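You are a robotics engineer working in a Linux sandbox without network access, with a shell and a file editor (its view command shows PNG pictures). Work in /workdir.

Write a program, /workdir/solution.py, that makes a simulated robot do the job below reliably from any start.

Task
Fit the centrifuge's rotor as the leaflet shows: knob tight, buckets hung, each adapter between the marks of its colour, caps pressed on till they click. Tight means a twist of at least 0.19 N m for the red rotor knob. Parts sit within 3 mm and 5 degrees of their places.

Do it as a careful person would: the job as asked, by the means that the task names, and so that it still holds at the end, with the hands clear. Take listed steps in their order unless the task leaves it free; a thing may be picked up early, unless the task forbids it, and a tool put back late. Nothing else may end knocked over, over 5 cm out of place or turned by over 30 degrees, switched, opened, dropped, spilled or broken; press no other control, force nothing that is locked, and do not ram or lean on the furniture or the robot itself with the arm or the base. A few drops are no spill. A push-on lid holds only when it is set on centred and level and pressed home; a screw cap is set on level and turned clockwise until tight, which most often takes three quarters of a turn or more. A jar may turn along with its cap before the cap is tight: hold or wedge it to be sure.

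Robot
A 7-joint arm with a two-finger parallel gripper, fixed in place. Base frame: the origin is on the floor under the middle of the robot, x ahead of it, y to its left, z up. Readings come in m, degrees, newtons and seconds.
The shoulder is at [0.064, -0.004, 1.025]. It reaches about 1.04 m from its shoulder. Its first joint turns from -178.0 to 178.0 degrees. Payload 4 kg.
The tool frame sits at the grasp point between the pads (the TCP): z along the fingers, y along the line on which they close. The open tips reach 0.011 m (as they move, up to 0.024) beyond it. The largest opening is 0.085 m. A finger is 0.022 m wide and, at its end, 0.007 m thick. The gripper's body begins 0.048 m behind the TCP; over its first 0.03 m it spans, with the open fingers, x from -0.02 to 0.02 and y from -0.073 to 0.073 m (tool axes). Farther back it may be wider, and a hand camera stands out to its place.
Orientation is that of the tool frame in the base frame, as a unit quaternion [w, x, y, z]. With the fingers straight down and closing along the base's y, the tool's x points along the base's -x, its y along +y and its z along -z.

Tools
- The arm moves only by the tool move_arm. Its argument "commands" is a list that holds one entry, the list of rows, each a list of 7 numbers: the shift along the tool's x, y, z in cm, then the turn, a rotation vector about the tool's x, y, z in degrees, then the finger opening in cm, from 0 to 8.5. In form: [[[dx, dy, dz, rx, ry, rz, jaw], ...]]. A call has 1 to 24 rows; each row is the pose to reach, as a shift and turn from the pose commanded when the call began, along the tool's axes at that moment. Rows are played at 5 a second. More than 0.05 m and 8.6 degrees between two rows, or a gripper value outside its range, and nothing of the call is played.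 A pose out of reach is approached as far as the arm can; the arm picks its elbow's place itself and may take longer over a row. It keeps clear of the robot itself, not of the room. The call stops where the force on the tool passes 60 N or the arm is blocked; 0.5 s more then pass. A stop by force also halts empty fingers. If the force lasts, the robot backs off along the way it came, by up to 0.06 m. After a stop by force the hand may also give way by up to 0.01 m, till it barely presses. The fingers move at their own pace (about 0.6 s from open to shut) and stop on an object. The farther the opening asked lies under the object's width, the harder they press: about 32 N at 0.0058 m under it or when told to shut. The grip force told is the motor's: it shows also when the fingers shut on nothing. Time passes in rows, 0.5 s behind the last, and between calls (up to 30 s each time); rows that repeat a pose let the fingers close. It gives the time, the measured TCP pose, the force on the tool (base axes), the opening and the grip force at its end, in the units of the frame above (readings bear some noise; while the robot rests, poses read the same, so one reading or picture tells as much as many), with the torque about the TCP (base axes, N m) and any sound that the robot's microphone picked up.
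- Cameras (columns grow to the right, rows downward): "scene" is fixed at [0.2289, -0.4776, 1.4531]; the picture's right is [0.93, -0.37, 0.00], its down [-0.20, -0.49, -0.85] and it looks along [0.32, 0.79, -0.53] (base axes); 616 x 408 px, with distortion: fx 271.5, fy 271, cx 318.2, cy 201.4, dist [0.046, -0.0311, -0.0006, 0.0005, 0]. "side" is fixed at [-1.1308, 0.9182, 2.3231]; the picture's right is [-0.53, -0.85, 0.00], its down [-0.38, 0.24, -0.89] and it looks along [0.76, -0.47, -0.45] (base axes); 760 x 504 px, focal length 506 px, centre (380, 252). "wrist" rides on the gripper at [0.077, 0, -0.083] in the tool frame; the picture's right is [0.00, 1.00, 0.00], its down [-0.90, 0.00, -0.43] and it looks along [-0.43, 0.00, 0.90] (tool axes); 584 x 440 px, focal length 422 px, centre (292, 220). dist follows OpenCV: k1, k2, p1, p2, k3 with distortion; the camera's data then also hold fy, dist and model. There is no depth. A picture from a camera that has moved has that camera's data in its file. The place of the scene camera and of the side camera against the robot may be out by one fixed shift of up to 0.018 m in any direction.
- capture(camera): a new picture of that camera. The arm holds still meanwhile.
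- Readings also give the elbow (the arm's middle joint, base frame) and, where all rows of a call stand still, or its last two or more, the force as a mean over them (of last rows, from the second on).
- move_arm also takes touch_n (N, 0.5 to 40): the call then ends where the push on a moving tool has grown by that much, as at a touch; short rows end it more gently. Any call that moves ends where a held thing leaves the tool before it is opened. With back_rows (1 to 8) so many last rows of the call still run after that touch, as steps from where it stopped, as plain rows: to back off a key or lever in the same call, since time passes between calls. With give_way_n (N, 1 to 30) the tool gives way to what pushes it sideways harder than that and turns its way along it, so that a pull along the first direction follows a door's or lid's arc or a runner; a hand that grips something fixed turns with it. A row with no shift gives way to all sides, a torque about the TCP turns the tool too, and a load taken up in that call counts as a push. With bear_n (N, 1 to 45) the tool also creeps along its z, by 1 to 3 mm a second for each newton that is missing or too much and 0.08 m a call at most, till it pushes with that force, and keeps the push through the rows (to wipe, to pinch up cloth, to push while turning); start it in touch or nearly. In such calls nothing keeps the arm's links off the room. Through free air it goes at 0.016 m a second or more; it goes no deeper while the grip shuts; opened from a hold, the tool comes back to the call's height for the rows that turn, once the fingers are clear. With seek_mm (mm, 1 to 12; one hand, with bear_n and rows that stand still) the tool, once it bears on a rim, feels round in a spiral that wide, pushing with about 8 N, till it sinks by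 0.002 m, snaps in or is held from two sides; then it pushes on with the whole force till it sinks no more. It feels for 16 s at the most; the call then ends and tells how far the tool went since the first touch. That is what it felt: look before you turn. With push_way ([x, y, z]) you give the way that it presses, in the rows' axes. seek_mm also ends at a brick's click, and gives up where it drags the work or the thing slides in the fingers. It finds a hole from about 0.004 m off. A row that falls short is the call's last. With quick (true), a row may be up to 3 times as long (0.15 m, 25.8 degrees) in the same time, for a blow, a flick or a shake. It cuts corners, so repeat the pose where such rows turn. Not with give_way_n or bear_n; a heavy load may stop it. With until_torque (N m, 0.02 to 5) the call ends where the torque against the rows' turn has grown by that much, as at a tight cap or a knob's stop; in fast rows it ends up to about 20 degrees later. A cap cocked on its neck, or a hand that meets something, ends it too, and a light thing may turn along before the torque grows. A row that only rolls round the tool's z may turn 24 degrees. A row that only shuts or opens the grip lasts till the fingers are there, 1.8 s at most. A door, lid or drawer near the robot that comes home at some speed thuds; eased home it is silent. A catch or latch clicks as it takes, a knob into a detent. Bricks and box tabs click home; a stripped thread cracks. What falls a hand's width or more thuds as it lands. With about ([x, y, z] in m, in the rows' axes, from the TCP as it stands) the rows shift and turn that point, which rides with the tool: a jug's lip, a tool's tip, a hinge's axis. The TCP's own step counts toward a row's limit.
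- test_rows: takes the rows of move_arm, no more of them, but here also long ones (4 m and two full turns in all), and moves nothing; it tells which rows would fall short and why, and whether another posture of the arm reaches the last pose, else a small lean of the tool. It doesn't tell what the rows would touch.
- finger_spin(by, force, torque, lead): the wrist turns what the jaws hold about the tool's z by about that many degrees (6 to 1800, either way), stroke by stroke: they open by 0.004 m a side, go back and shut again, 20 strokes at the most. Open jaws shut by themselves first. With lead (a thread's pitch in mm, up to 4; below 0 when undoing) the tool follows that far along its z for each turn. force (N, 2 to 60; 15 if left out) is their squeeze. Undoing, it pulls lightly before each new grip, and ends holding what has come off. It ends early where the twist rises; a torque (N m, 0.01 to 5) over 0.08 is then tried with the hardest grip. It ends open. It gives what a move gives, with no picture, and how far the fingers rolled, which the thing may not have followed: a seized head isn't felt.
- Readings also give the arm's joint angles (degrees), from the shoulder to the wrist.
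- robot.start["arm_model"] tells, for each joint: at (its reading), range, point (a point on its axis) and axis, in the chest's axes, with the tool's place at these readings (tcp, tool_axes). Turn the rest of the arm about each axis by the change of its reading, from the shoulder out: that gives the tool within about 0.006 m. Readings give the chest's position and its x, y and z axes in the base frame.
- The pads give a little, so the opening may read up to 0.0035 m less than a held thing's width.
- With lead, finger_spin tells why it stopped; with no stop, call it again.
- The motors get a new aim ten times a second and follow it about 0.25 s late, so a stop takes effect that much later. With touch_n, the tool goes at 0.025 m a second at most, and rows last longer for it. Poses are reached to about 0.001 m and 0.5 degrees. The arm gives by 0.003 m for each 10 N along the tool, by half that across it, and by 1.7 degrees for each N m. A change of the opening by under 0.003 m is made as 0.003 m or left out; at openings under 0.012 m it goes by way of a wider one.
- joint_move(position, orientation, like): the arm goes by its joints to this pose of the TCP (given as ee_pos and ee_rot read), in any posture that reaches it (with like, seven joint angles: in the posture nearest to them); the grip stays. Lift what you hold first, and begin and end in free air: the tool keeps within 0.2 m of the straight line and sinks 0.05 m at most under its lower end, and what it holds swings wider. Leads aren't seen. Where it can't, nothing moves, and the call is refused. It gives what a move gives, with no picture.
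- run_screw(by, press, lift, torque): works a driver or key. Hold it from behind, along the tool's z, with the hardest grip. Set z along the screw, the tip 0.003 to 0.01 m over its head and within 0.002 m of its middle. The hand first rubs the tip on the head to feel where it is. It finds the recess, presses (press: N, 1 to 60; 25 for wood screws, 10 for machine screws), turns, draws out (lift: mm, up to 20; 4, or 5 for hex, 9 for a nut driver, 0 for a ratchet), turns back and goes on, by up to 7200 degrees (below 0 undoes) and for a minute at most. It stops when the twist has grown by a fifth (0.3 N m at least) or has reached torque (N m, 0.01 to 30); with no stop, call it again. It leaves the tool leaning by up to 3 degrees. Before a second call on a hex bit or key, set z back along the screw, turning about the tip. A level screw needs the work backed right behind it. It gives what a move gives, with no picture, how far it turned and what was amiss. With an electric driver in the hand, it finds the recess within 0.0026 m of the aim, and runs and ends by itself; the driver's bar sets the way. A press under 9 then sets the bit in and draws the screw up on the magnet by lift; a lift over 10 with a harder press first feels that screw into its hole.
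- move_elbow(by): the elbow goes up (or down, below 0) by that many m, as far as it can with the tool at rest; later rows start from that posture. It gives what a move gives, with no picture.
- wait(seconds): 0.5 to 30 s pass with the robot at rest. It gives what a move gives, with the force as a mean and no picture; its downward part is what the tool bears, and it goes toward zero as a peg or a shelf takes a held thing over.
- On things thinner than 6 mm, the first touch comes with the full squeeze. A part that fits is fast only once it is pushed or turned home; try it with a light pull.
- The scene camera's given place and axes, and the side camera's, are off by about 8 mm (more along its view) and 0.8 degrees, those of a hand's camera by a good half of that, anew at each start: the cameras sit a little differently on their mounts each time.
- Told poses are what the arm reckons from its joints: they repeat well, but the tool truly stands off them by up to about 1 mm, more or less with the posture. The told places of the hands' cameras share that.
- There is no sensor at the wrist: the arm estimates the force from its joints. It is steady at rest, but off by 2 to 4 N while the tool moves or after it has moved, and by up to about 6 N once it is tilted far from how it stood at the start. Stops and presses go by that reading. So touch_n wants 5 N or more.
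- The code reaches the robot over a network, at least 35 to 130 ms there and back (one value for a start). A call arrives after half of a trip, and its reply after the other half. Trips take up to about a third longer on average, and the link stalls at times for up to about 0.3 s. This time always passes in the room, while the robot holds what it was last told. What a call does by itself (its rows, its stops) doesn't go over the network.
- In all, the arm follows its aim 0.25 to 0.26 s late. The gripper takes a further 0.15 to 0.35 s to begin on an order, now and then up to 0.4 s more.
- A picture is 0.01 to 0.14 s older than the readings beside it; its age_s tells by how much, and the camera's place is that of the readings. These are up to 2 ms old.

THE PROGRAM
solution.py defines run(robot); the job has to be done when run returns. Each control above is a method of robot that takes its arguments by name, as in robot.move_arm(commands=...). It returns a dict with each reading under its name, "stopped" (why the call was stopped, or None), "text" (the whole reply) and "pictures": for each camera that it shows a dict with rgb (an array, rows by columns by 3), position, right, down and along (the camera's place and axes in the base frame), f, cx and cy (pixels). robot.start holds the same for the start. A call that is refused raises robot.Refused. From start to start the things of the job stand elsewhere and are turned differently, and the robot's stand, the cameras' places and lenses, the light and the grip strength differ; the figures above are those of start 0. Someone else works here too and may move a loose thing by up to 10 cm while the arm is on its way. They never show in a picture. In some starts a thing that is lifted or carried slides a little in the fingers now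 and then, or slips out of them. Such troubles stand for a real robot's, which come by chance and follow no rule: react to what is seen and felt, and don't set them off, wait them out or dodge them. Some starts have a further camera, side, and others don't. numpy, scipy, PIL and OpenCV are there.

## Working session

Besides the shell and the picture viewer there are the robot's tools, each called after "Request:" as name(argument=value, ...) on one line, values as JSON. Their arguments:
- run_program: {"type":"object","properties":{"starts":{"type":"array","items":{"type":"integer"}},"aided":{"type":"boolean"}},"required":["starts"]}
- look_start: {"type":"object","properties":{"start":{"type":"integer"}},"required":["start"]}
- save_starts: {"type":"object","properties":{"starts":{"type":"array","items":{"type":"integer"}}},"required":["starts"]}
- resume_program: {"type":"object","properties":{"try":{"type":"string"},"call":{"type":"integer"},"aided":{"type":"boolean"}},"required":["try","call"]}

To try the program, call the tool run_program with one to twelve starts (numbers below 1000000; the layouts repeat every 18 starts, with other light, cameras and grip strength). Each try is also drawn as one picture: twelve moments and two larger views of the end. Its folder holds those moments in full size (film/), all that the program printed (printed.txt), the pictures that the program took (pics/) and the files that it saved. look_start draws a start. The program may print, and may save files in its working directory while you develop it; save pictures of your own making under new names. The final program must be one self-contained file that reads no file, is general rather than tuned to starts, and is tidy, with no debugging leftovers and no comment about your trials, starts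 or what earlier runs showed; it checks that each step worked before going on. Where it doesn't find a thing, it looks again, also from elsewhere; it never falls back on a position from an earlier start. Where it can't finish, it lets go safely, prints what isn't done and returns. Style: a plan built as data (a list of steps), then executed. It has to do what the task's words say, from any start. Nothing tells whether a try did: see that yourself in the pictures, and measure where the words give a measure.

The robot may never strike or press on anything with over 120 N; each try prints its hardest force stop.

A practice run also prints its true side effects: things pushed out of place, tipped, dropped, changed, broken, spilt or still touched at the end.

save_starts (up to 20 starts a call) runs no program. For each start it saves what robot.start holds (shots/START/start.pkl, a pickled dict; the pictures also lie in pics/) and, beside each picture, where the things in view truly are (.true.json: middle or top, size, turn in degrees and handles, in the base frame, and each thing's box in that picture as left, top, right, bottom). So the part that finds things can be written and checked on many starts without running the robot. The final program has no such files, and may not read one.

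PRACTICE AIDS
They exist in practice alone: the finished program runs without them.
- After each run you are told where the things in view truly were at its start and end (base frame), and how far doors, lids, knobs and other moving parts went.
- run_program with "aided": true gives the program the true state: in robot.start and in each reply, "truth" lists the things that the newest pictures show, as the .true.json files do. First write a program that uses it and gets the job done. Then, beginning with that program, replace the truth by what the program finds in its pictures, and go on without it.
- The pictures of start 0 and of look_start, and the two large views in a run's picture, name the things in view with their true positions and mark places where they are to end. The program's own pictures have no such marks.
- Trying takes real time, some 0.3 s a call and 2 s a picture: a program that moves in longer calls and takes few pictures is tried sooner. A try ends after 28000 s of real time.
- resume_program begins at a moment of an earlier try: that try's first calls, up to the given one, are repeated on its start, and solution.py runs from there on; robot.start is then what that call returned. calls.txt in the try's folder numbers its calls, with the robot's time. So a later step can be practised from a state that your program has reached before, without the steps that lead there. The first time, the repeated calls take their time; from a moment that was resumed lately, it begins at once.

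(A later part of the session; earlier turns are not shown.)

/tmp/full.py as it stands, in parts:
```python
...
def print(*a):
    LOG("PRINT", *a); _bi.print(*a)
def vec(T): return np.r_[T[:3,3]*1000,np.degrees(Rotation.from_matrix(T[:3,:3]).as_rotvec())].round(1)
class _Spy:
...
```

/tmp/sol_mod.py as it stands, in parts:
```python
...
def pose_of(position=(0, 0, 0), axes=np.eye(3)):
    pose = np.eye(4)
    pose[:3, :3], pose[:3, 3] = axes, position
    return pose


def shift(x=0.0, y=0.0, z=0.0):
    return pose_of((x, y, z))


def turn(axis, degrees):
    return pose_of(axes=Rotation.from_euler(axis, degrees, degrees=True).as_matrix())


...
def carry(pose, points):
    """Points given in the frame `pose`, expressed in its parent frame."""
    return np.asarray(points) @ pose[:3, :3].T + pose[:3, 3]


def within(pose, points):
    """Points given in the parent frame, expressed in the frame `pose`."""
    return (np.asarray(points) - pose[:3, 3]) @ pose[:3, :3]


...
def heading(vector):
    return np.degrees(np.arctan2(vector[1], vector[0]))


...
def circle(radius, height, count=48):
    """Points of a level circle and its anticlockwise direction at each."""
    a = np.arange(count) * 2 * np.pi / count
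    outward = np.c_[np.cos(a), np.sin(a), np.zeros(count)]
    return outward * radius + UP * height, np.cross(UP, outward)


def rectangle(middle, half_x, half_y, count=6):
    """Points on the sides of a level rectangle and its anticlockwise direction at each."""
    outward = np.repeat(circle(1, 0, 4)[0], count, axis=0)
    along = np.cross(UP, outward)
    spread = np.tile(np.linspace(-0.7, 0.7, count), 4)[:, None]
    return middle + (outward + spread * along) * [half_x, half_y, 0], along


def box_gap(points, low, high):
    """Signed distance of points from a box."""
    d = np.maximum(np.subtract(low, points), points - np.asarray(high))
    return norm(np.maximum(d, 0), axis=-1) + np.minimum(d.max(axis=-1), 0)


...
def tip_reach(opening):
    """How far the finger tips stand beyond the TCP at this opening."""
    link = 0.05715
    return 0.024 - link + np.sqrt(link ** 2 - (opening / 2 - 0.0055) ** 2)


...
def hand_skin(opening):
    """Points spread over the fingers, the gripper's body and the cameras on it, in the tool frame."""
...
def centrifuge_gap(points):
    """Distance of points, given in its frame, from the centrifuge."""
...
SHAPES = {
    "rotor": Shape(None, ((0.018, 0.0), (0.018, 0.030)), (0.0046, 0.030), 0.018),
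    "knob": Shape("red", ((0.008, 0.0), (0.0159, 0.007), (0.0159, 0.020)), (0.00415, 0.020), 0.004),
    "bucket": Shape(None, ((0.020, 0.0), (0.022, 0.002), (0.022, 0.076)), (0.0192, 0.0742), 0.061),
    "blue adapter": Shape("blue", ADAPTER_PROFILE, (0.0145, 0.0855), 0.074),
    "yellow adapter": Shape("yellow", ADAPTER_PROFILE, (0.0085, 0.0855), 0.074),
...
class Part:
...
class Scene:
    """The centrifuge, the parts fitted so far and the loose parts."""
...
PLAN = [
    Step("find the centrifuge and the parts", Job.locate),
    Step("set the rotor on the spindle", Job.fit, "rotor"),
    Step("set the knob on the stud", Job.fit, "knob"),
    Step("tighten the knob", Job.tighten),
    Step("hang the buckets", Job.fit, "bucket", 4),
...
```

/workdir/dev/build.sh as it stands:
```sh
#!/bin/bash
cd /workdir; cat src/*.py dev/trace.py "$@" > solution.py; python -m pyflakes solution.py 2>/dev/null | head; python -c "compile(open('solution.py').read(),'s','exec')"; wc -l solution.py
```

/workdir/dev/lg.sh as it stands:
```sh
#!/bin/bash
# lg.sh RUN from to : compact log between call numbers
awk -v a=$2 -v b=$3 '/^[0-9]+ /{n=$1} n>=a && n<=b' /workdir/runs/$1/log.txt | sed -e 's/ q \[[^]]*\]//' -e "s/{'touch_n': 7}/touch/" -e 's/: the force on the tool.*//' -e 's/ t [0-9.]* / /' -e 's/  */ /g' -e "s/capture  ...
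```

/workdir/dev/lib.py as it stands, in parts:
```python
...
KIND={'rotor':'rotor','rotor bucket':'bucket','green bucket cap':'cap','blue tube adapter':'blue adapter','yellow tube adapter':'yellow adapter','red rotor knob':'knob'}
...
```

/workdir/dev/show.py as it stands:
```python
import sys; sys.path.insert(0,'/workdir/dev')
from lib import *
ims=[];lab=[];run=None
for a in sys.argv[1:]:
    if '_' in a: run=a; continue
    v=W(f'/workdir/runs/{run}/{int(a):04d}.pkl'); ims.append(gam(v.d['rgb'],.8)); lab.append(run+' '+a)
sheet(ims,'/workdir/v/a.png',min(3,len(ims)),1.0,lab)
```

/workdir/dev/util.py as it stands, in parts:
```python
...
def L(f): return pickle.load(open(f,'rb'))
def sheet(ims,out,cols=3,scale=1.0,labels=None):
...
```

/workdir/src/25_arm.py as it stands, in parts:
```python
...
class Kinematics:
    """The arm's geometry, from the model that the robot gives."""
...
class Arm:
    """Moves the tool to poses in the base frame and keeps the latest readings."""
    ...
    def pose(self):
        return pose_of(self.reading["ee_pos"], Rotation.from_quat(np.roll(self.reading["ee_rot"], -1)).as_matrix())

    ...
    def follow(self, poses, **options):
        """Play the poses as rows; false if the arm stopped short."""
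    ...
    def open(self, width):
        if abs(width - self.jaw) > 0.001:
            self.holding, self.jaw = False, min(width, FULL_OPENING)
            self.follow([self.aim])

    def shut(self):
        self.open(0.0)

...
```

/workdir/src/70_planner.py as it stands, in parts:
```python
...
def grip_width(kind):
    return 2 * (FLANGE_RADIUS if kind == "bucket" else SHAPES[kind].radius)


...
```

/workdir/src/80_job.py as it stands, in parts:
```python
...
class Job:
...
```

```bash
cd /workdir && for s in 13 9; do grep "   inspect" runs/013_start$s/log.txt | tail -52 | sed -e 's/  */ /g' -e "s/ inspect//" | awk 'NR<=10 || NR>42'; echo; done
cat > /tmp/x.py <<'E'
def run(robot):
    a=Arm(_Spy(robot)); a.jaw=.048; t=a.aim; m0=a.twist; out=[]
    for d in (1,2,4,6,4,2,0):
        a.follow([t@turn('z',d)]*4); out.append((d,round(a.twist-m0,2)))
    print('free',out)
    a.shut(); out=[]
    for d in (0,1,2,3,4,5,6,7,8,10,12,14,17,20,25,30):
        a.follow([t@turn('z',d)]*4); m=a.twist-m0
        tr={x['name']:x['yaw'] for x in robot.capture(camera='wrist')['truth']}
        print(d,round(m,2),vec(inv(t)@a.pose)[5],tr.get('red rotor knob'),tr.get('rotor'),a.reading.get('heard') or '',a.opening)
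E
dev/build.sh /tmp/x.py
```

```text
 ('bucket', 3) 0.69 [-62.9 -0.9 48.6 -0.3 1.4 -0.4]
 ('rotor', None) 1.0 [ 0.6 -0.4 92.8 0.2 -0.1 -90.3]
 ('knob', None) 0.98 [ 0.2 0.1 123.1 0.5 -0.2 0. ]
 ('bucket', 1) 0.58 [ 64.8 -0.6 51.6 -2.4 -0.4 179.7]
 ('bucket', 2) 0.71 [ 0.8 61.6 50. 0.4 0.1 -90.3]
 ('bucket', 0) 0.7 [ 0.8 -63.2 50.1 -0.4 -0.5 -90.6]
 ('bucket', 3) 0.71 [-62. -0.9 49.4 -0.4 1. -0.4]
 ('blue adapter', 1) 0.96 [ 63.3 -0.7 54.8 0.3 0.4 118.8]
 ('rotor', None) 1.0 [ 0.5 -0.3 92.4 0.3 -0.3 -90.3]
 ('knob', None) 0.94 [ 0.1 0.2 122.6 0.6 -0.4 -0. ]
 ('yellow adapter', 0) 0.79 [ 1.2 -61.8 54.7 0.4 0.2 -81.2]
 ('cap', 1) 0.81 [ 63.8 -0.4 120.1 0.2 -0.4 -161.2]
 ('rotor', None) 0.98 [ 0.4 -0.4 92.1 -0. -0. -89.9]
 ('knob', None) 0.9 [ 0.1 0.2 122.2 0.7 -0.4 0. ]
 ('bucket', 2) 0.61 [ 0.2 63.4 50.7 1.2 1.4 -90.3]
 ('bucket', 3) 0.48 [-61.6 -0.9 50.1 -0. 1. -0.4]
 ('blue adapter', 3) 0.85 [-61.2 -1.4 53.5 -0.2 -0.1 -41.2]
 ('yellow adapter', 2) 0.82 [ 0.4 60.7 54.4 -0.2 -0.5 -101.2]
 ('cap', 1) 0.8 [ 63.7 -0.1 120. 0.7 -0.1 -161.2]
 ('cap', 0) 0.9 [ 1.9 -61.8 121.7 0.5 -0.1 -61.2]

 ('blue adapter', 1) 0.97 [ 61.8 3.4 53.8 0.1 0.1 141.4]
 ('rotor', None) 1.0 [ -0.3 0.3 92.8 -0. 0.1 -88.7]
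 ('knob', None) 0.98 [ -0.2 0.1 122.8 0.2 -0. 0. ]
 ('bucket', 2) 0.67 [ -1.2 63.2 50.4 0.8 0.6 -90. ]
 ('bucket', 0) 0.79 [ 0.6 -63.1 49.6 -0.2 -1.1 -89.5]
 ('bucket', 3) 0.56 [-63.9 -1.3 50.8 -0.3 1.5 1.2]
 ('bucket', 1) 0.51 [ 61.6 2.8 50.6 1.5 -0.4 -178.7]
 ('blue adapter', 1) 0.96 [ 61.4 3.5 54.4 0.1 0. 141.4]
 ('blue adapter', 3) 0.98 [-62.9 -0.5 54.3 0.1 0.1 -78.6]
 ('rotor', None) 1.0 [ -0.2 0. 92.9 0.1 -0.1 -88.7]
 ('yellow adapter', 2) 0.98 [ -1.3 62. 54.6 -0.1 0.1 -58.6]
 ('cap', 1) 0.91 [ 61.6 3.4 121.5 -0.9 -0.4 161.4]
 ('cap', 0) 0.97 [ -0.5 -61.8 121.6 -0.4 -0.1 -38.6]
 ('rotor', None) 0.99 [ -0.2 0.1 92.9 0.2 -0. -88.8]
 ('knob', None) 0.88 [ -0.2 -0.1 122.9 0.3 -0. 0. ]
 ('bucket', 3) 0.57 [-63.5 -1.2 51. -0.2 1.4 1.2]
 ('blue adapter', 3) 0.96 [-62.9 -1. 54.4 -0.1 -0.1 -78.6]
 ('cap', 1) 0.95 [ 61.4 3.2 121.6 -0.8 -0.2 161.4]
 ('cap', 0) 0.96 [ -0.7 -61.7 121.6 -0.2 -0.2 -38.6]
 ('cap', 2) 0.98 [ -1.2 62.5 121.9 0.6 -0.3 41.4]

1511 solution.py
```

Request:
resume_program(try="013_start7", call=79, aided=true)

```text
start 7: the program crashed; ended at 329 s after 10 calls; force stops 0; side effects: spin nut is still touched; picture: runs/014_start7/film.png
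truly, at the start (base frame, m): rotor middle [0.233, 0.425, 0.755], turned -64.0 degrees; rotor bucket middle [0.473, 0.008, 0.778], turned -50.0 degrees; yellow tube adapter middle [0.377, 0.497, 0.783], turned -77.0 degrees; rotor bucket middle [0.53, -0.035, 0.778], turned -50.0 degrees; blue tube adapter middle [0.339, 0.571, 0.783], turned -72.0 degrees; rotor bucket middle [0.535, 0.075, 0.778], turned -69.0 degrees; yellow tube adapter middle [0.281, 0.63, 0.783], turned -138.0 degrees; rotor bucket middle [0.622, 0.04, 0.778], turned -64.0 degrees; blue tube adapter middle [0.15, 0.595, 0.783], turned -69.0 degrees; red rotor knob middle [0.06, 0.508, 0.75], turned -52.0 degrees; green bucket cap middle [0.685, 0.24, 0.753], turned -66.0 degrees; green bucket cap middle [0.586, 0.186, 0.753], turned -62.0 degrees; green bucket cap middle [0.592, -0.094, 0.753], turned 154.0 degrees; green bucket cap middle [0.716, -0.054, 0.753], turned -39.0 degrees; swing-out centrifuge lid middle [0.583, 0.392, 1.038], turned to 115.0 degrees (shut 0.0, open 115.0)
truly, at the end (base frame, m): rotor middle [0.439, 0.272, 0.847], turned -51.0 degrees; rotor bucket middle [0.473, 0.008, 0.778], turned -50.0 degrees; rotor bucket middle [0.53, -0.035, 0.778], turned -50.0 degrees; blue tube adapter middle [0.339, 0.571, 0.783], turned -72.0 degrees; rotor bucket middle [0.535, 0.075, 0.778], turned -69.0 degrees; yellow tube adapter middle [0.281, 0.63, 0.783], turned -138.0 degrees; rotor bucket middle [0.622, 0.04, 0.778], turned -64.0 degrees; blue tube adapter middle [0.15, 0.595, 0.783], turned -69.0 degrees; red rotor knob middle [0.438, 0.272, 0.872], turned -109.0 degrees; green bucket cap middle [0.685, 0.24, 0.753], turned -66.0 degrees; green bucket cap middle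 [0.586, 0.186, 0.753], turned -62.0 degrees; green bucket cap middle [0.592, -0.094, 0.753], turned 154.0 degrees; green bucket cap middle [0.716, -0.054, 0.753], turned -39.0 degrees; swing-out centrifuge lid middle [0.583, 0.392, 1.038], turned to 115.0 degrees (shut 0.0, open 115.0)
truly, parts that move: swing-out centrifuge lid turns from 0 (shut) to 115 (open) degrees: 115 at the start, 115 to 115 on the way, 115 at the end
free [(1, -0.04), (2, -0.19), (4, -0.15), (6, -0.25), (4, -0.07), (2, -0.05), (0, -0.06)]
Traceback (most recent call last):
  File "solution.py", line 1510, in run
    tr={x['name']:x['yaw'] for x in robot.capture(camera='wrist')['truth']}
                  ~^^^^^^^
KeyError: 'yaw'
```

```bash
cd /workdir && sed -i "s/x\['yaw'\]/x.get('yaw')/" /tmp/x.py && dev/build.sh /tmp/x.py
```

```text
1511 solution.py
```

Request:
resume_program(try="013_start7", call=79, aided=true)

```text
start 7: the program ran to its end; ended at 350 s after 40 calls; force stops 0; side effects: spin nut is still touched; picture: runs/015_start7/film.png
truly, at the start (base frame, m): rotor middle [0.233, 0.425, 0.755], turned -64.0 degrees; rotor bucket middle [0.473, 0.008, 0.778], turned -50.0 degrees; yellow tube adapter middle [0.377, 0.497, 0.783], turned -77.0 degrees; rotor bucket middle [0.53, -0.035, 0.778], turned -50.0 degrees; blue tube adapter middle [0.339, 0.571, 0.783], turned -72.0 degrees; rotor bucket middle [0.535, 0.075, 0.778], turned -69.0 degrees; yellow tube adapter middle [0.281, 0.63, 0.783], turned -138.0 degrees; rotor bucket middle [0.622, 0.04, 0.778], turned -64.0 degrees; blue tube adapter middle [0.15, 0.595, 0.783], turned -69.0 degrees; red rotor knob middle [0.06, 0.508, 0.75], turned -52.0 degrees; green bucket cap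 middle [0.685, 0.24, 0.753], turned -66.0 degrees; green bucket cap middle [0.586, 0.186, 0.753], turned -62.0 degrees; green bucket cap middle [0.592, -0.094, 0.753], turned 154.0 degrees; green bucket cap middle [0.716, -0.054, 0.753], turned -39.0 degrees; swing-out centrifuge lid middle [0.583, 0.392, 1.038], turned to 115.0 degrees (shut 0.0, open 115.0)
truly, at the end (base frame, m): rotor middle [0.439, 0.272, 0.847], turned -51.0 degrees; rotor bucket middle [0.473, 0.008, 0.778], turned -50.0 degrees; rotor bucket middle [0.53, -0.035, 0.778], turned -50.0 degrees; blue tube adapter middle [0.339, 0.571, 0.783], turned -72.0 degrees; rotor bucket middle [0.535, 0.075, 0.778], turned -69.0 degrees; yellow tube adapter middle [0.281, 0.63, 0.783], turned -138.0 degrees; rotor bucket middle [0.622, 0.04, 0.778], turned -64.0 degrees; blue tube adapter middle [0.15, 0.595, 0.783], turned -69.0 degrees; red rotor knob middle [0.438, 0.272, 0.872], turned -113.0 degrees; green bucket cap middle [0.685, 0.24, 0.753], turned -66.0 degrees; green bucket cap middle [0.586, 0.186, 0.753], turned -62.0 degrees; green bucket cap middle [0.592, -0.094, 0.753], turned 154.0 degrees; green bucket cap middle [0.716, -0.054, 0.753], turned -39.0 degrees; swing-out centrifuge lid middle [0.583, 0.392, 1.038], turned to 115.0 degrees (shut 0.0, open 115.0)
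truly, parts that move: swing-out centrifuge lid turns from 0 (shut) to 115 (open) degrees: 115 at the start, 115 to 115 on the way, 115 at the end
free [(1, -0.04), (2, -0.19), (4, -0.15), (6, -0.26), (4, -0.07), (2, -0.05), (0, -0.06)]
0 0.02 0.3 -109.0 -51.0  0.032
1 0.35 0.7 -109.0 -51.0  0.032
2 0.22 1.7 -110.0 -51.0  0.032
3 0.35 2.6 -111.0 -51.0  0.032
4 0.3 3.7 -112.0 -51.0  0.032
5 0.18 4.8 -112.0 -51.0  0.032
6 0.34 5.4 -112.0 -51.0  0.032
7 0.33 6.6 -112.0 -51.0  0.032
8 0.31 7.5 -112.0 -51.0  0.032
10 0.29 9.5 -112.0 -51.0  0.032
12 0.37 11.5 -112.0 -51.0  0.032
14 0.21 13.6 -112.0 -51.0  0.0317
17 0.12 17.0 -112.0 -51.0  0.0312
20 0.22 19.5 -112.0 -51.0  0.0312
25 0.62 24.0 -113.0 -51.0  0.0312
30 0.6 29.0 -113.0 -51.0  0.0317
```

```bash
cd /workdir && for s in 7 11 12 14; do grep "loose\|grasp" runs/013_start$s/log.txt | tail -3 | cut -c1-300; done; dev/lg.sh 013_start14 44 56; dev/lg.sh 013_start5 106 122 | grep -v loose; ls runs/013_start{7,11,12,14}/*.pkl | awk -F/ '{a[$2]=$3} END{for(k in a) print k,a[k]}'
```

```text
   loose cap(59,-160) missing {}
   grasp cap [  59. -160.   13.] None
   grasp cap [  59. -160.   13.] None
   loose yel(185,89) cap(15,-343) cap(-145,-408) cap(186,-188) cap(140,-284) missing {}
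   grasp yellow adapter [186.  89.  43.] None
   grasp yellow adapter [186.  89.  43.] None
   loose cap(189,-162) missing {}
   grasp cap [ 189. -162.   13.] None
   grasp cap [ 189. -162.   13.] None
   grasp knob [194. 294.  10.] None
   loose yel(45,382) blu(50,295) blu(61,220) yel(121,196) kno(194,293 t180) buc(-136,-192) buc(-20,-199) buc(-118,-271) buc(-18,-292) cap(-118,-398) cap(200,-133) cap(44,-419) cap(82,-305) missing {}
   grasp knob [194. 294.  10.] None
44 move_arm [0.2238, 0.4852, 0.8063] F [0.4, 0.1, 2.1] M -0.09 w 0.0483 
45 cap
 loose kno(-13,388) yel(45,383) blu(51,294) blu(61,220) yel(122,196) buc(-136,-192) buc(-20,-199) buc(-118,-271) buc(-18,-292) cap(-118,-398) cap(200,-133) cap(44,-419) c
46 move_arm touch [0.2238, 0.4858, 0.7666] F [-0.5, 0.4, 1.3] M -0.01 w 0.0483 
47 cap
 loose kno(-13,388) yel(45,383) blu(51,294) blu(61,220) yel(122,196) buc(-136,-192) buc(-20,-199) buc(-118,-271) buc(-18,-292) cap(-118,-398) cap(200,-133) cap(44,-419) c
48 move_arm [0.2239, 0.4857, 0.7665] F [-1.0, 0.7, 0.6] M -0.03 w 0.0317 
49 move_arm [0.2239, 0.4853, 0.7726] F [0.7, -0.3, 0.3] M -0.02 w 0.0317 
50 move_arm [0.2242, 0.4849, 0.9386] F [-1.7, 0.3, -1.0] M -0.1 w 0.0317 
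51 cap
 share 0.86
 held knob in cf [-13.1 388.2 172.7 0.3 0.2 -44.4] in hand [ 0.4 0. 16.2] [-0.1 0.5]
52 joint_move [0.2859, 0.4576, 0.9391] F [1.5, -0.1, 0.5] M -0.04 w 0.0 thud the held thing left the tool; the commanded pose is now the 
PRINT set the knob on the stud: the part slipped out of the fingers
53 joint_move [0.2708, 0.4082, 1.1326] F [0.5, 0.4, 0.6] M -0.01 w 0.0 
54 move_arm [0.2709, 0.4079, 1.1316] F [-0.3, 0.3, 2.0] M -0.06 w 0.0851 
55 cap
 loose yel(45,382) blu(51,294) blu(61,220) yel(122,196) kno(194,292 t180) buc(-136,-192) buc(-20,-199) buc(-118,-271) buc(-18,-292) cap(-118,-398) cap(200,-133) cap(44,-4
STEP set the knob on the stud
56 joint_move [0.3483, 0.5622, 0.9221] F [0.1, 0.5, 1.1] M -0.13 w 0.0851 
106 move_arm [0.448, 0.2528, 0.9719] F [-2.6, -1.4, -0.6] M -0.24 w 0.0852 
107 cap
108 joint_move [0.3894, 0.3212, 0.9712] F [-2.0, -1.6, -1.4] M -0.18 w 0.0852 
109 cap
 inspect ('rotor', None) 1.0 [ 0.5 -0.1 92.9 0.1 0.1 -90.1]
 inspect ('knob', None) 0.98 [ 0.2 -0.3 122.9 0.4 -0.2 0. ]
 inspect ('bucket', 2) 0.7 [ 1.9 62.6 50.6 1.2 0.2 -90.1]
STEP hang the buckets
 grasp bucket [ -38. -292. 38.] merit 12.0 lean 0 twist 4 open 0.066 away [0. 0. 1.]
 grasp bucket [-151. -219. 38.] merit 12.0 lean 0 twist 1 open 0.066 away [0. 0. 1.]
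 grasp bucket [ -29. -194. 38.] merit 11.5 lean 0 twist 48 open 0.066 away [0. 0. 1.]
110 joint_move [0.4722, 0.0435, 0.9928] F [-0.6, 0.5, -1.2] M -0.14 w 0.0852 
111 move_arm [0.4721, 0.0437, 0.9928] F [-0.5, 0.5, -1.2] M -0.14 w 0.0665 
112 cap
113 move_arm [0.4726, 0.0446, 0.8602] F [-1.2, -1.3, -0.9] M 0.06 w 0.0665 
114 cap
115 move_arm touch [0.4716, 0.0438, 0.8207] F [-1.3, 0.1, 0.2] M 0.03 w 0.0665 
116 cap
117 move_arm [0.4723, 0.044, 0.8212] F [-1.7, 0.2, -0.1] M -0.13 w 0.0497 
118 move_arm [0.4716, 0.0441, 0.8267] F [-2.0, -0.1, -0.7] M -0.21 w 0.0497 
119 move_arm [0.4723, 0.0444, 0.9509] F [-1.3, 0.5, -0.7] M -0.17 w 0.0 stopped in row 6: the held thing left the tool; the commande
PRINT hang the buckets: the part slipped out of the fingers
120 move_arm [0.4722, 0.0443, 0.9938] F [-1.1, 0.4, -0.6] M -0.2 w 0.0 thud, thud 
121 joint_move [0.6137, 0.0595, 1.132] F [-0.4, -2.3, -1.5] M -0.28 w 0.0 
122 move_arm [0.6138, 0.0594, 1.1317] F [-0.6, -2.2, -1.1] M -0.29 w 0.0852 
013_start12 0379.pkl
013_start14 0077.pkl
013_start7 0566.pkl
013_start11 0268.pkl
```

```bash
cd /workdir && python dev/show.py 013_start12 379 013_start14 77 013_start7 566 013_start11 268 013_start5 123 013_start14 55
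```

```text
(no output)
```

View /workdir/v/a.png

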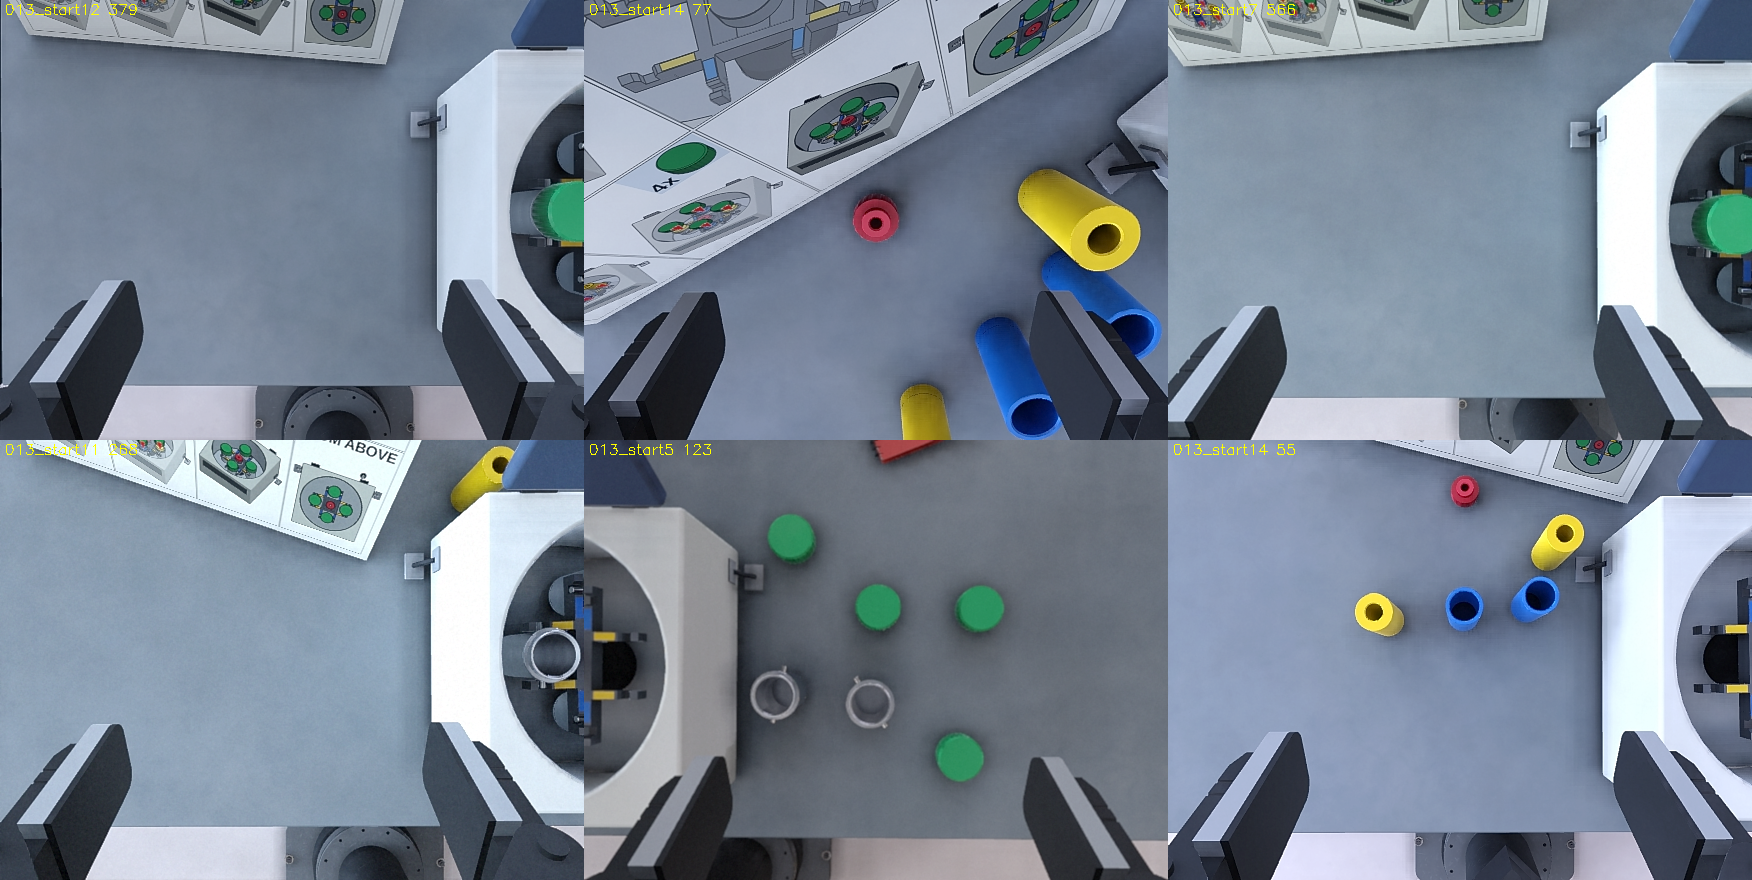

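View /workdir/runs/013_start5/film.png

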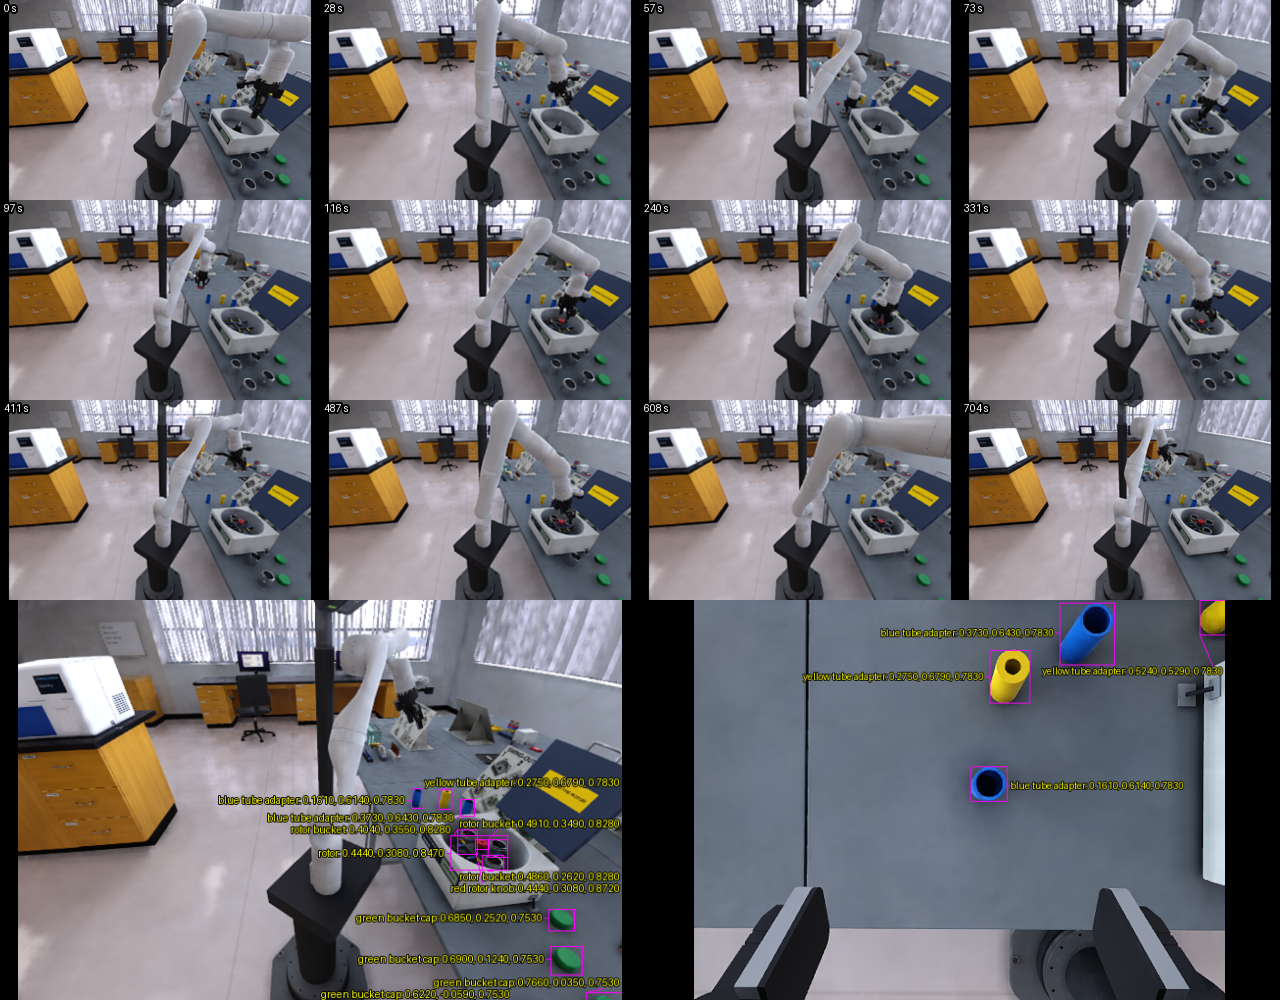

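```bash
cd /workdir && ls shots | sort -n | tr '\n' ' '; ls shots/11 shots/11/pics; python - <<'E'
import json,glob
for f in glob.glob('/workdir/shots/11/pics/*.true.json'):
    d=json.load(open(f)); d=d if isinstance(d,list) else d.get('things',d)
    print(f,len(d)); 
    for x in d:
        if not any(k in x['name'] for k in('bucket','adapter','rotor')): print({k:v for k,v in x.items() if k!='box'})
E
cat /tmp/t5.py | head -40; cat dev/util.py | head -30
```

```text
0 1 2 3 4 5 6 7 8 9 10 11 12 13 14 15 16 17 shots/11:
pics
start.pkl

shots/11/pics:
000_scene.json
000_scene.png
000_scene.true.json
000_wrist.json
000_wrist.png
000_wrist.true.json
/workdir/shots/11/pics/000_wrist.true.json 13
/workdir/shots/11/pics/000_scene.true.json 13
import sys; sys.path.insert(0,'/workdir/dev')
from lib import *
import time
M=L('/tmp/M.pkl')
for s in (1,2,6):
    m,c=M[s]; K=Kinematics(L(f'shots/{s}/start.pkl'))
    sc=Scene(c,[st.kind for st in PLAN if st.action is Job.fit]); P=Planner(K,sc)
    for f in sorted(glob.glob(f'runs/008_start{s}/*survey.pkl')): sc.notice(V(f,m))
    print(s,len(sc.loose),sc.missing(),[P.reaches(looking_down(carry(c,(*x,.5)),heading(c[:3,0]))) for x in LOOKOUTS])
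    for p in sc.loose:
        t=time.time(); g=next(P.grasps(p,LEANS),None)
        print('  ',p.kind,(within(c,p.middle)*1000).round(),g and "merit %.1f lean %.0f twist %.0f open %.3f away %s" % (g.merit, 180 - tilt(g.tool), P.twist(g.tool), g.opening, g.away.round(2)),g and K.posture(g.tool).round(),round(time.time()-t,1))
import pickle,glob,numpy as np,cv2
from PIL import Image
def L(f): return pickle.load(open(f,'rb'))
def sheet(ims,out,cols=3,scale=1.0,labels=None):
    ims=[cv2.resize(np.ascontiguousarray(i),None,fx=scale,fy=scale,interpolation=cv2.INTER_CUBIC if scale>=1 else cv2.INTER_AREA) for i in ims]
    h=max(i.shape[0] for i in ims); w=max(i.shape[1] for i in ims)
    rows=(len(ims)+cols-1)//cols
    W=np.zeros((rows*h,cols*w,3),np.uint8)
    for k,i in enumerate(ims):
        if i.ndim==2: i=np.dstack([i]*3)
        i=i.copy()
        if labels: cv2.putText(i,str(labels[k]),(4,14),0,0.5,(255,255,0),1)
        W[(k//cols)*h:(k//cols)*h+i.shape[0],(k%cols)*w:(k%cols)*w+i.shape[1]]=i
    Image.fromarray(W).save(out)
def gam(i,g=0.6): return (255*(i/255.)**g).astype(np.uint8)
```

```bash
cd /workdir && cat > /tmp/lay.py <<'E'
import sys; sys.path.insert(0,'/workdir/dev')
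from lib import *
import json
out={}
for s in range(18):
    T=[]
    def add(xs):
        for x in xs or []:
            c=x.get('centre')
            if c is None: continue
            if not any(y['name']==x['name'] and norm(np.subtract(y['centre'],c))<.01 for y in T): T.append(x)
    for k in range(s,400,18):
      for f in glob.glob(f'/workdir/shots/{k}/pics/*.true.json'): add(json.load(open(f)))
    cf=None
    for r in glob.glob(f'/workdir/runs/*_start{s}'):
        for f in sorted(glob.glob(r+'/*.pkl')):
            n=f.split('/')[-1]
            if 'survey' in n: add(L(f).get('truth'))
            elif n[:4].isdigit() and len(n)==8 and r.split('/')[-1][:3] in('009','010','012','013'):
                d=L(f)
                if d.get('step','').startswith('find'): add(d['truth'])
                else:
                    add([x for x in d['truth'] if x['name']=='leaflet']); cf=d['scene']['centrifuge']
    lid=[x for x in T if 'lid' in x['name']]
    out[s]=(T,cf)
    print(s,len([x for x in T if x['name'] in KIND]),cf is not None,[(x['name'],x['centre'],x.get('size'),x.get('yaw'),x.get('tilt')) for x in T if x['name'] not in KIND and 'lid' not in x['name']])
print(lid)
pickle.dump(out,open('/tmp/lay.pkl','wb'))
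E
python /tmp/lay.py
```

```text
Traceback (most recent call last):
  File "/tmp/lay.py", line 13, in <module>
    for f in glob.glob(f'/workdir/shots/{k}/pics/*.true.json'): add(json.load(open(f)))
                                                                ~~~^^^^^^^^^^^^^^^^^^^^
  File "/tmp/lay.py", line 9, in add
    c=x.get('centre')
      ^^^^^
AttributeError: 'str' object has no attribute 'get'
```

```bash
cd /workdir && sed -i "s/add(json.load(open(f)))/add(json.load(open(f))['things'])/" /tmp/lay.py && sed -i "s/d.get('step','')/(d.get('step') or 'find')/" /tmp/lay.py && python /tmp/lay.py
```

```text
0 14 True [('leaflet', [0.596, 0.716, 0.873], [0.42, 0.193, 0.265], -59.0, 0)]
1 14 False []
2 14 False []
3 14 True [('leaflet', [0.507, 0.738, 0.873], [0.42, 0.193, 0.265], -62.0, 0)]
4 14 False []
5 14 True [('leaflet', [0.538, 0.734, 0.873], [0.42, 0.193, 0.265], -51.0, 0)]
6 14 False []
7 14 True [('leaflet', [0.402, 0.779, 0.873], [0.42, 0.193, 0.265], -46.0, 0)]
8 14 True [('leaflet', [0.499, 0.852, 0.873], [0.42, 0.193, 0.265], -40.0, 0)]
9 14 True [('leaflet', [0.506, 0.693, 0.873], [0.42, 0.193, 0.265], -40.0, 0)]
10 14 True [('leaflet', [0.559, 0.79, 0.873], [0.42, 0.193, 0.265], -51.0, 0)]
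11 14 True [('leaflet', [0.315, 0.835, 0.873], [0.42, 0.193, 0.265], -58.0, 0)]
12 14 True [('leaflet', [0.412, 0.805, 0.873], [0.42, 0.193, 0.265], -45.0, 0)]
13 14 True [('leaflet', [0.556, 0.747, 0.873], [0.42, 0.193, 0.265], -30.0, 0)]
14 14 True [('leaflet', [0.539, 0.648, 0.873], [0.42, 0.193, 0.265], -60.0, 0)]
15 14 False []
16 14 False []
17 14 False []
[{'name': 'swing-out centrifuge lid', 'centre': [0.645, 0.344, 1.038], 'handles': [[0.692, 0.394, 1.185]], 'moves': 'turns', 'axis': [-0.72, 0.69, 0.0], 'pivot': [0.611, 0.308, 0.909], 'now': 115.0, 'shut_open': [0.0, 115.0], 'box': [445, 333, 584, 440]}]
```

```bash
cd /workdir && cat > /tmp/lay2.py <<'E'
import sys; sys.path.insert(0,'/workdir/dev')
from lib import *
D=L('/tmp/lay.pkl'); ims=[]; out={}
for s,(T,cf) in D.items():
    lid=[x for x in T if 'lid' in x['name']]
    if cf is None:
        l=lid[0]; yaw=heading(l['axis'])-90
        cf=pose_of(np.r_[l['pivot'][:2],.74])@turn('z',yaw)@shift(-.137)
    im=np.full((300,440,3),235,np.uint8)
    px=lambda p:tuple(int(round(v)) for v in(220-within(cf,p)[1]*400,210-within(cf,p)[0]*400))
    cv2.fillConvexPoly(im,np.array([px(carry(cf,(x,y,0))) for x,y in((-.135,-.135),(-.135,.135),(.135,.135),(.135,-.135))]),(170,170,170))
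    cv2.polylines(im,[np.array([px(carry(cf,(x,y,0))) for x,y in((.135,-.137),(.135,.137),(.26,.137),(.26,-.137))])],True,(0,0,200))
    for x in T:
        if x['name']=='leaflet':
            P=pose_of(x['centre'])@turn('z',x['yaw']); cv2.polylines(im,[np.array([px(carry(P,(a*.21,b*.0965,0))) for a,b in((-1,-1),(-1,1),(1,1),(1,-1))])],True,(0,0,0))
        if x['name'] in KIND:
            k=KIND[x['name']]; col={'cap':(0,160,60),'bucket':(90,90,90),'blue adapter':(0,60,255),'yellow adapter':(220,190,0),'knob':(230,0,0),'rotor':(30,30,30)}[k]
            cv2.circle(im,px(x['centre']),int(400*(.075 if k=='rotor' else SHAPES[k].radius)),col,1 if k=='rotor' else -1)
    ims.append(im); out[s]=(T,cf)
pickle.dump(out,open('/workdir/dev/layouts.pkl','wb'))
for s,i in enumerate(ims): cv2.putText(i,str(s),(380,30),0,.8,(0,0,0),2); cv2.rectangle(i,(0,0),(439,299),(0,0,0))
sheet(ims,'/workdir/v/a.png',4)
E
python /tmp/lay2.py
```

```text
(no output)
```

View /workdir/v/a.png

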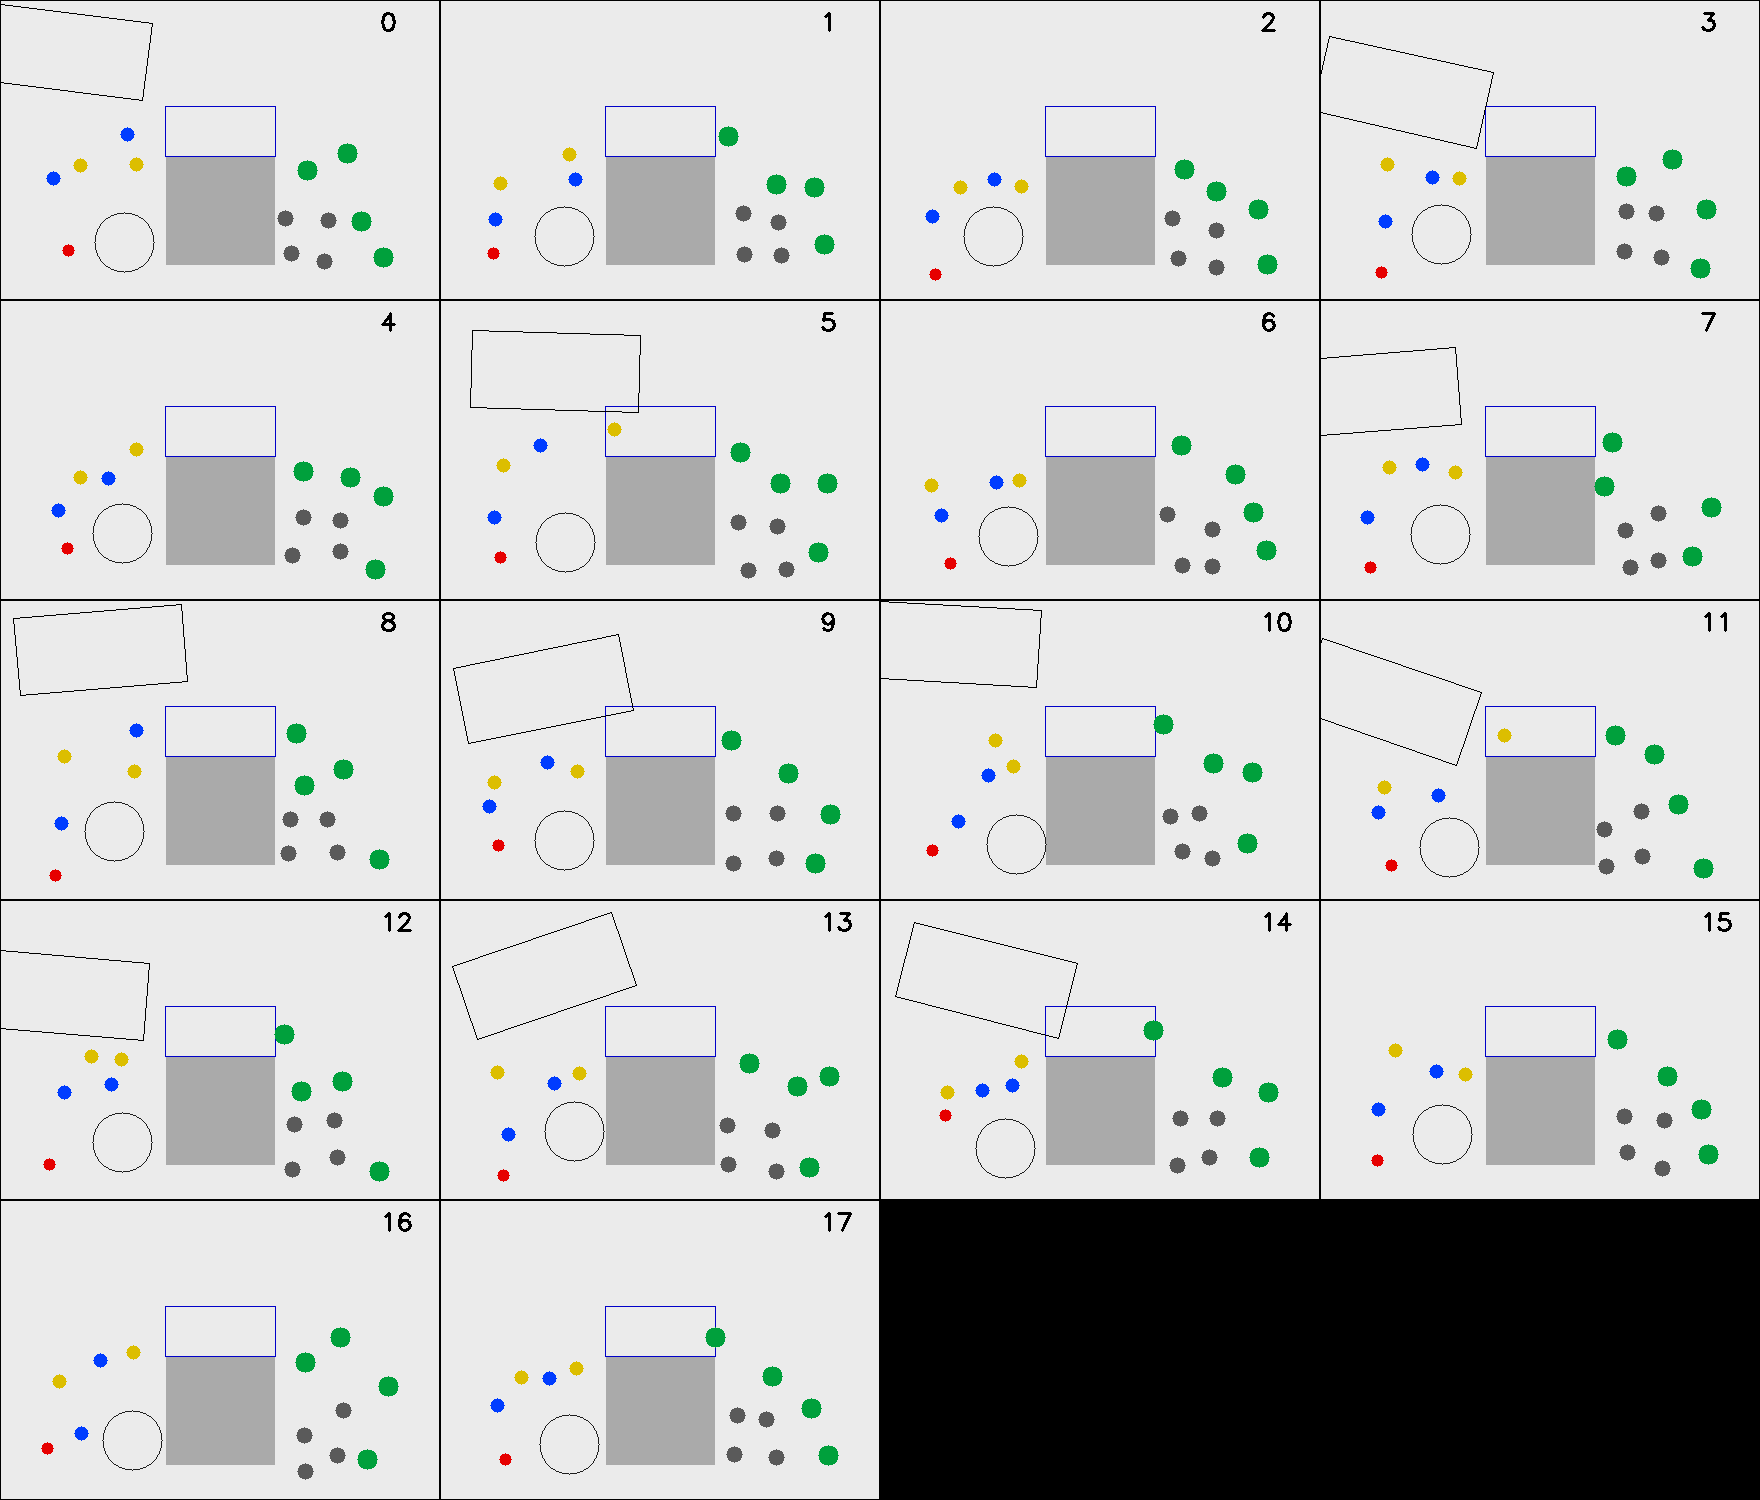

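```bash
cd /workdir && cat > dev/lay.py <<'E'
import sys; sys.path.insert(0,'/workdir/dev')
from lib import *
D=L('/workdir/dev/layouts.pkl')
def layout(s):
    T,cf=D[s]; K=Kinematics(L(f'/workdir/shots/{s}/start.pkl'))
    sc=Scene(cf,{st.kind:st.count for st in PLAN if st.action is Job.fit})
    sc.loose=[Part(KIND[x['name']],pose_of(np.r_[x['centre'][:2],cf[2,3]])@turn('z',x['yaw'])) for x in T if x['name'] in KIND]
    lf=[pose_of(np.r_[x['centre'][:2],cf[2,3]])@turn('z',x['yaw']+90)@shift(-.0965) for x in T if x['name']=='leaflet']
    return K,sc,(lf or [None])[0]
E
cat > /tmp/g.py <<'E'
import sys; sys.path.insert(0,'/workdir/dev')
from lay import *
for s,kind in((5,'yellow adapter'),(11,'yellow adapter'),(7,'cap'),(12,'cap'),(14,'cap'),(17,'cap')):
    K,sc,lf=layout(s); cf=sc.centrifuge
    p=min([p for p in sc.loose if p.kind==kind],key=lambda p:abs(within(cf,p.middle)[1]))
    sh=np.r_[K.shoulder[:2],1.025]
    print(s,kind,(within(cf,p.middle)*1000).round(),'shoulder',(within(cf,sh)*1000).round())
    w=grip_width(kind); hand=hand_skin(w+.008); res=[]
    def gap(P,leaf=True):
        g=np.minimum(centrifuge_gap(within(cf,P)),P[...,2]-sc.bench+.001)
        if lf is not None and leaf: g=np.minimum(g,box_gap(within(lf@turn('y',30),P),(0,-.21,0),(.005,.21,.305)))
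        return g
    base=pose_of(p.pose[:3,3],cf[:3,:3])
    for roll in (0,-10,10,-20,20,-30,30):
      for yaw in range(0,360,5):
        tools=np.array([base@shift(z=SHAPES[kind].height-.006)@turn('z',yaw)@turn('x',roll)@turn('y',lean+180)@shift(z=.005-tip_reach(w)) for lean in range(-80,81,5)])
        reach=norm(tools[:,:3,3]-.31*tools[:,:3,2]-sh,axis=1)
        ok=reach<.728
        if not ok.any(): continue
        pts=np.vstack([hand]+[circle(.046,z,12)[0] for z in np.arange(-.33,-.16,.02)])
        P=pts@tools[ok,:3,:3].transpose(0,2,1)+tools[ok,None,:3,3]
        for l,r,g,g2 in zip(np.arange(-80,81,5)[ok],reach[ok],gap(P).min(axis=1),gap(P,False).min(axis=1)): res.append((roll,yaw,l,r*1000,g*1000,g2*1000))
    res=np.array(res)
    for roll in (0,10,20,30):
        r=res[abs(res[:,0])==roll]
        print('   ',r[r[:,4].argmax()].round(1),(r[:,4]>2).sum(),'| no leaflet',r[r[:,5].argmax()].round(1),(r[:,5]>2).sum())
E
python /tmp/g.py
```

```text
5 yellow adapter [204. 116.  43.] shoulder [-493.   15.  286.]
    [  0.  110.   80.  727.    5.8   5.8] 13 | no leaflet [  0.  110.   80.  727.    5.8   5.8] 13
    [ 10.  270.  -40.  724.4   7.8   7.8] 23 | no leaflet [ 10.  270.  -40.  724.4   7.8   7.8] 23
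    [ 20.  260.  -40.  725.    7.9   7.9] 25 | no leaflet [ 20.  260.  -40.  725.    7.9   7.9] 25
    [ 30.  240.  -30.  727.6  11.3  11.3] 41 | no leaflet [ 30.  240.  -30.  727.6  11.3  11.3] 41
11 yellow adapter [187.  90.  43.] shoulder [-538.   49.  285.]
    [  0.    0.  -10.  679.8 -10.8 -10.8] 0 | no leaflet [  0.    0.  -10.  679.8 -10.8 -10.8] 0
    [-10.  255.   60.  721.8 -11.  -11. ] 0 | no leaflet [-10.  255.   60.  721.8 -11.  -11. ] 0
    [ 20.  260.  -40.  727.3 -10.5 -10.5] 0 | no leaflet [ 20.  260.  -40.  727.3 -10.5 -10.5] 0
    [ 30.  195.    0.  715.6  -9.4  -9.4] 0 | no leaflet [ 30.  195.    0.  715.6  -9.4  -9.4] 0
7 cap [  59. -159.   13.] shoulder [-465.   32.  285.]
    [  0.  240.   70.  608.3   0.2   0.2] 0 | no leaflet [  0.  240.   70.  608.3   0.2   0.2] 0
    [-10.  240.   65.  621.    0.6   0.6] 0 | no leaflet [-10.  240.   65.  621.    0.6   0.6] 0
    [-20.   70.  -35.  503.5  -0.5  -0.5] 0 | no leaflet [-20.   70.  -35.  503.5  -0.5  -0.5] 0
    [-30.  115.  -10.  508.9  -1.7  -1.7] 0 | no leaflet [-30.  115.  -10.  508.9  -1.7  -1.7] 0
12 cap [ 189. -161.   13.] shoulder [-553.  141.  285.]
    [  0.   40.  -50.  721.8  -2.6  -2.6] 0 | no leaflet [  0.   40.  -50.  721.8  -2.6  -2.6] 0
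    [-10.  215.   60.  725.7  -0.3  -0.3] 0 | no leaflet [-10.  215.   60.  725.7  -0.3  -0.3] 0
    [-20.  155.   15.  720.    2.8   2.8] 2 | no leaflet [-20.  155.   15.  720.    2.8   2.8] 2
    [-30.  125.    0.  726.3  -0.1  -0.1] 0 | no leaflet [-30.  125.    0.  726.3  -0.1  -0.1] 0
14 cap [ 200. -133.   13.] shoulder [-470.  156.  285.]
    [  0.   80.   50.  717.    4.5   4.5] 4 | no leaflet [  0.   80.   60.  726.6  -1.7   6.2] 7
    [ 10.  245.  -40.  724.2   5.2   5.2] 7 | no leaflet [ 10.  245.  -40.  724.2   5.2   5.2] 10
    [-20.  175.   10.  721.8   3.6   3.6] 8 | no leaflet [-20.  175.   10.  721.8   3.6   3.6] 8
    [-30.  145.    0.  715.   -0.9  -0.9] 0 | no leaflet [-30.  145.    0.  715.   -0.9  -0.9] 0
17 cap [ 181. -137.   13.] shoulder [-466.  185.  285.]
    [  0.  200.    5.  706.9  -8.1  -8.1] 0 | no leaflet [  0.  200.    5.  706.9  -8.1  -8.1] 0
    [-10.  105.  -10.  725.5  -3.6  -3.6] 0 | no leaflet [-10.  105.  -10.  725.5  -3.6  -3.6] 0
    [-20.  175.   10.  722.6   3.6   3.6] 2 | no leaflet [-20.  175.   10.  722.6   3.6   3.6] 2
    [-30.  155.    5.  718.3  -1.   -1. ] 0 | no leaflet [-30.  155.    5.  718.3  -1.   -1. ] 0
```

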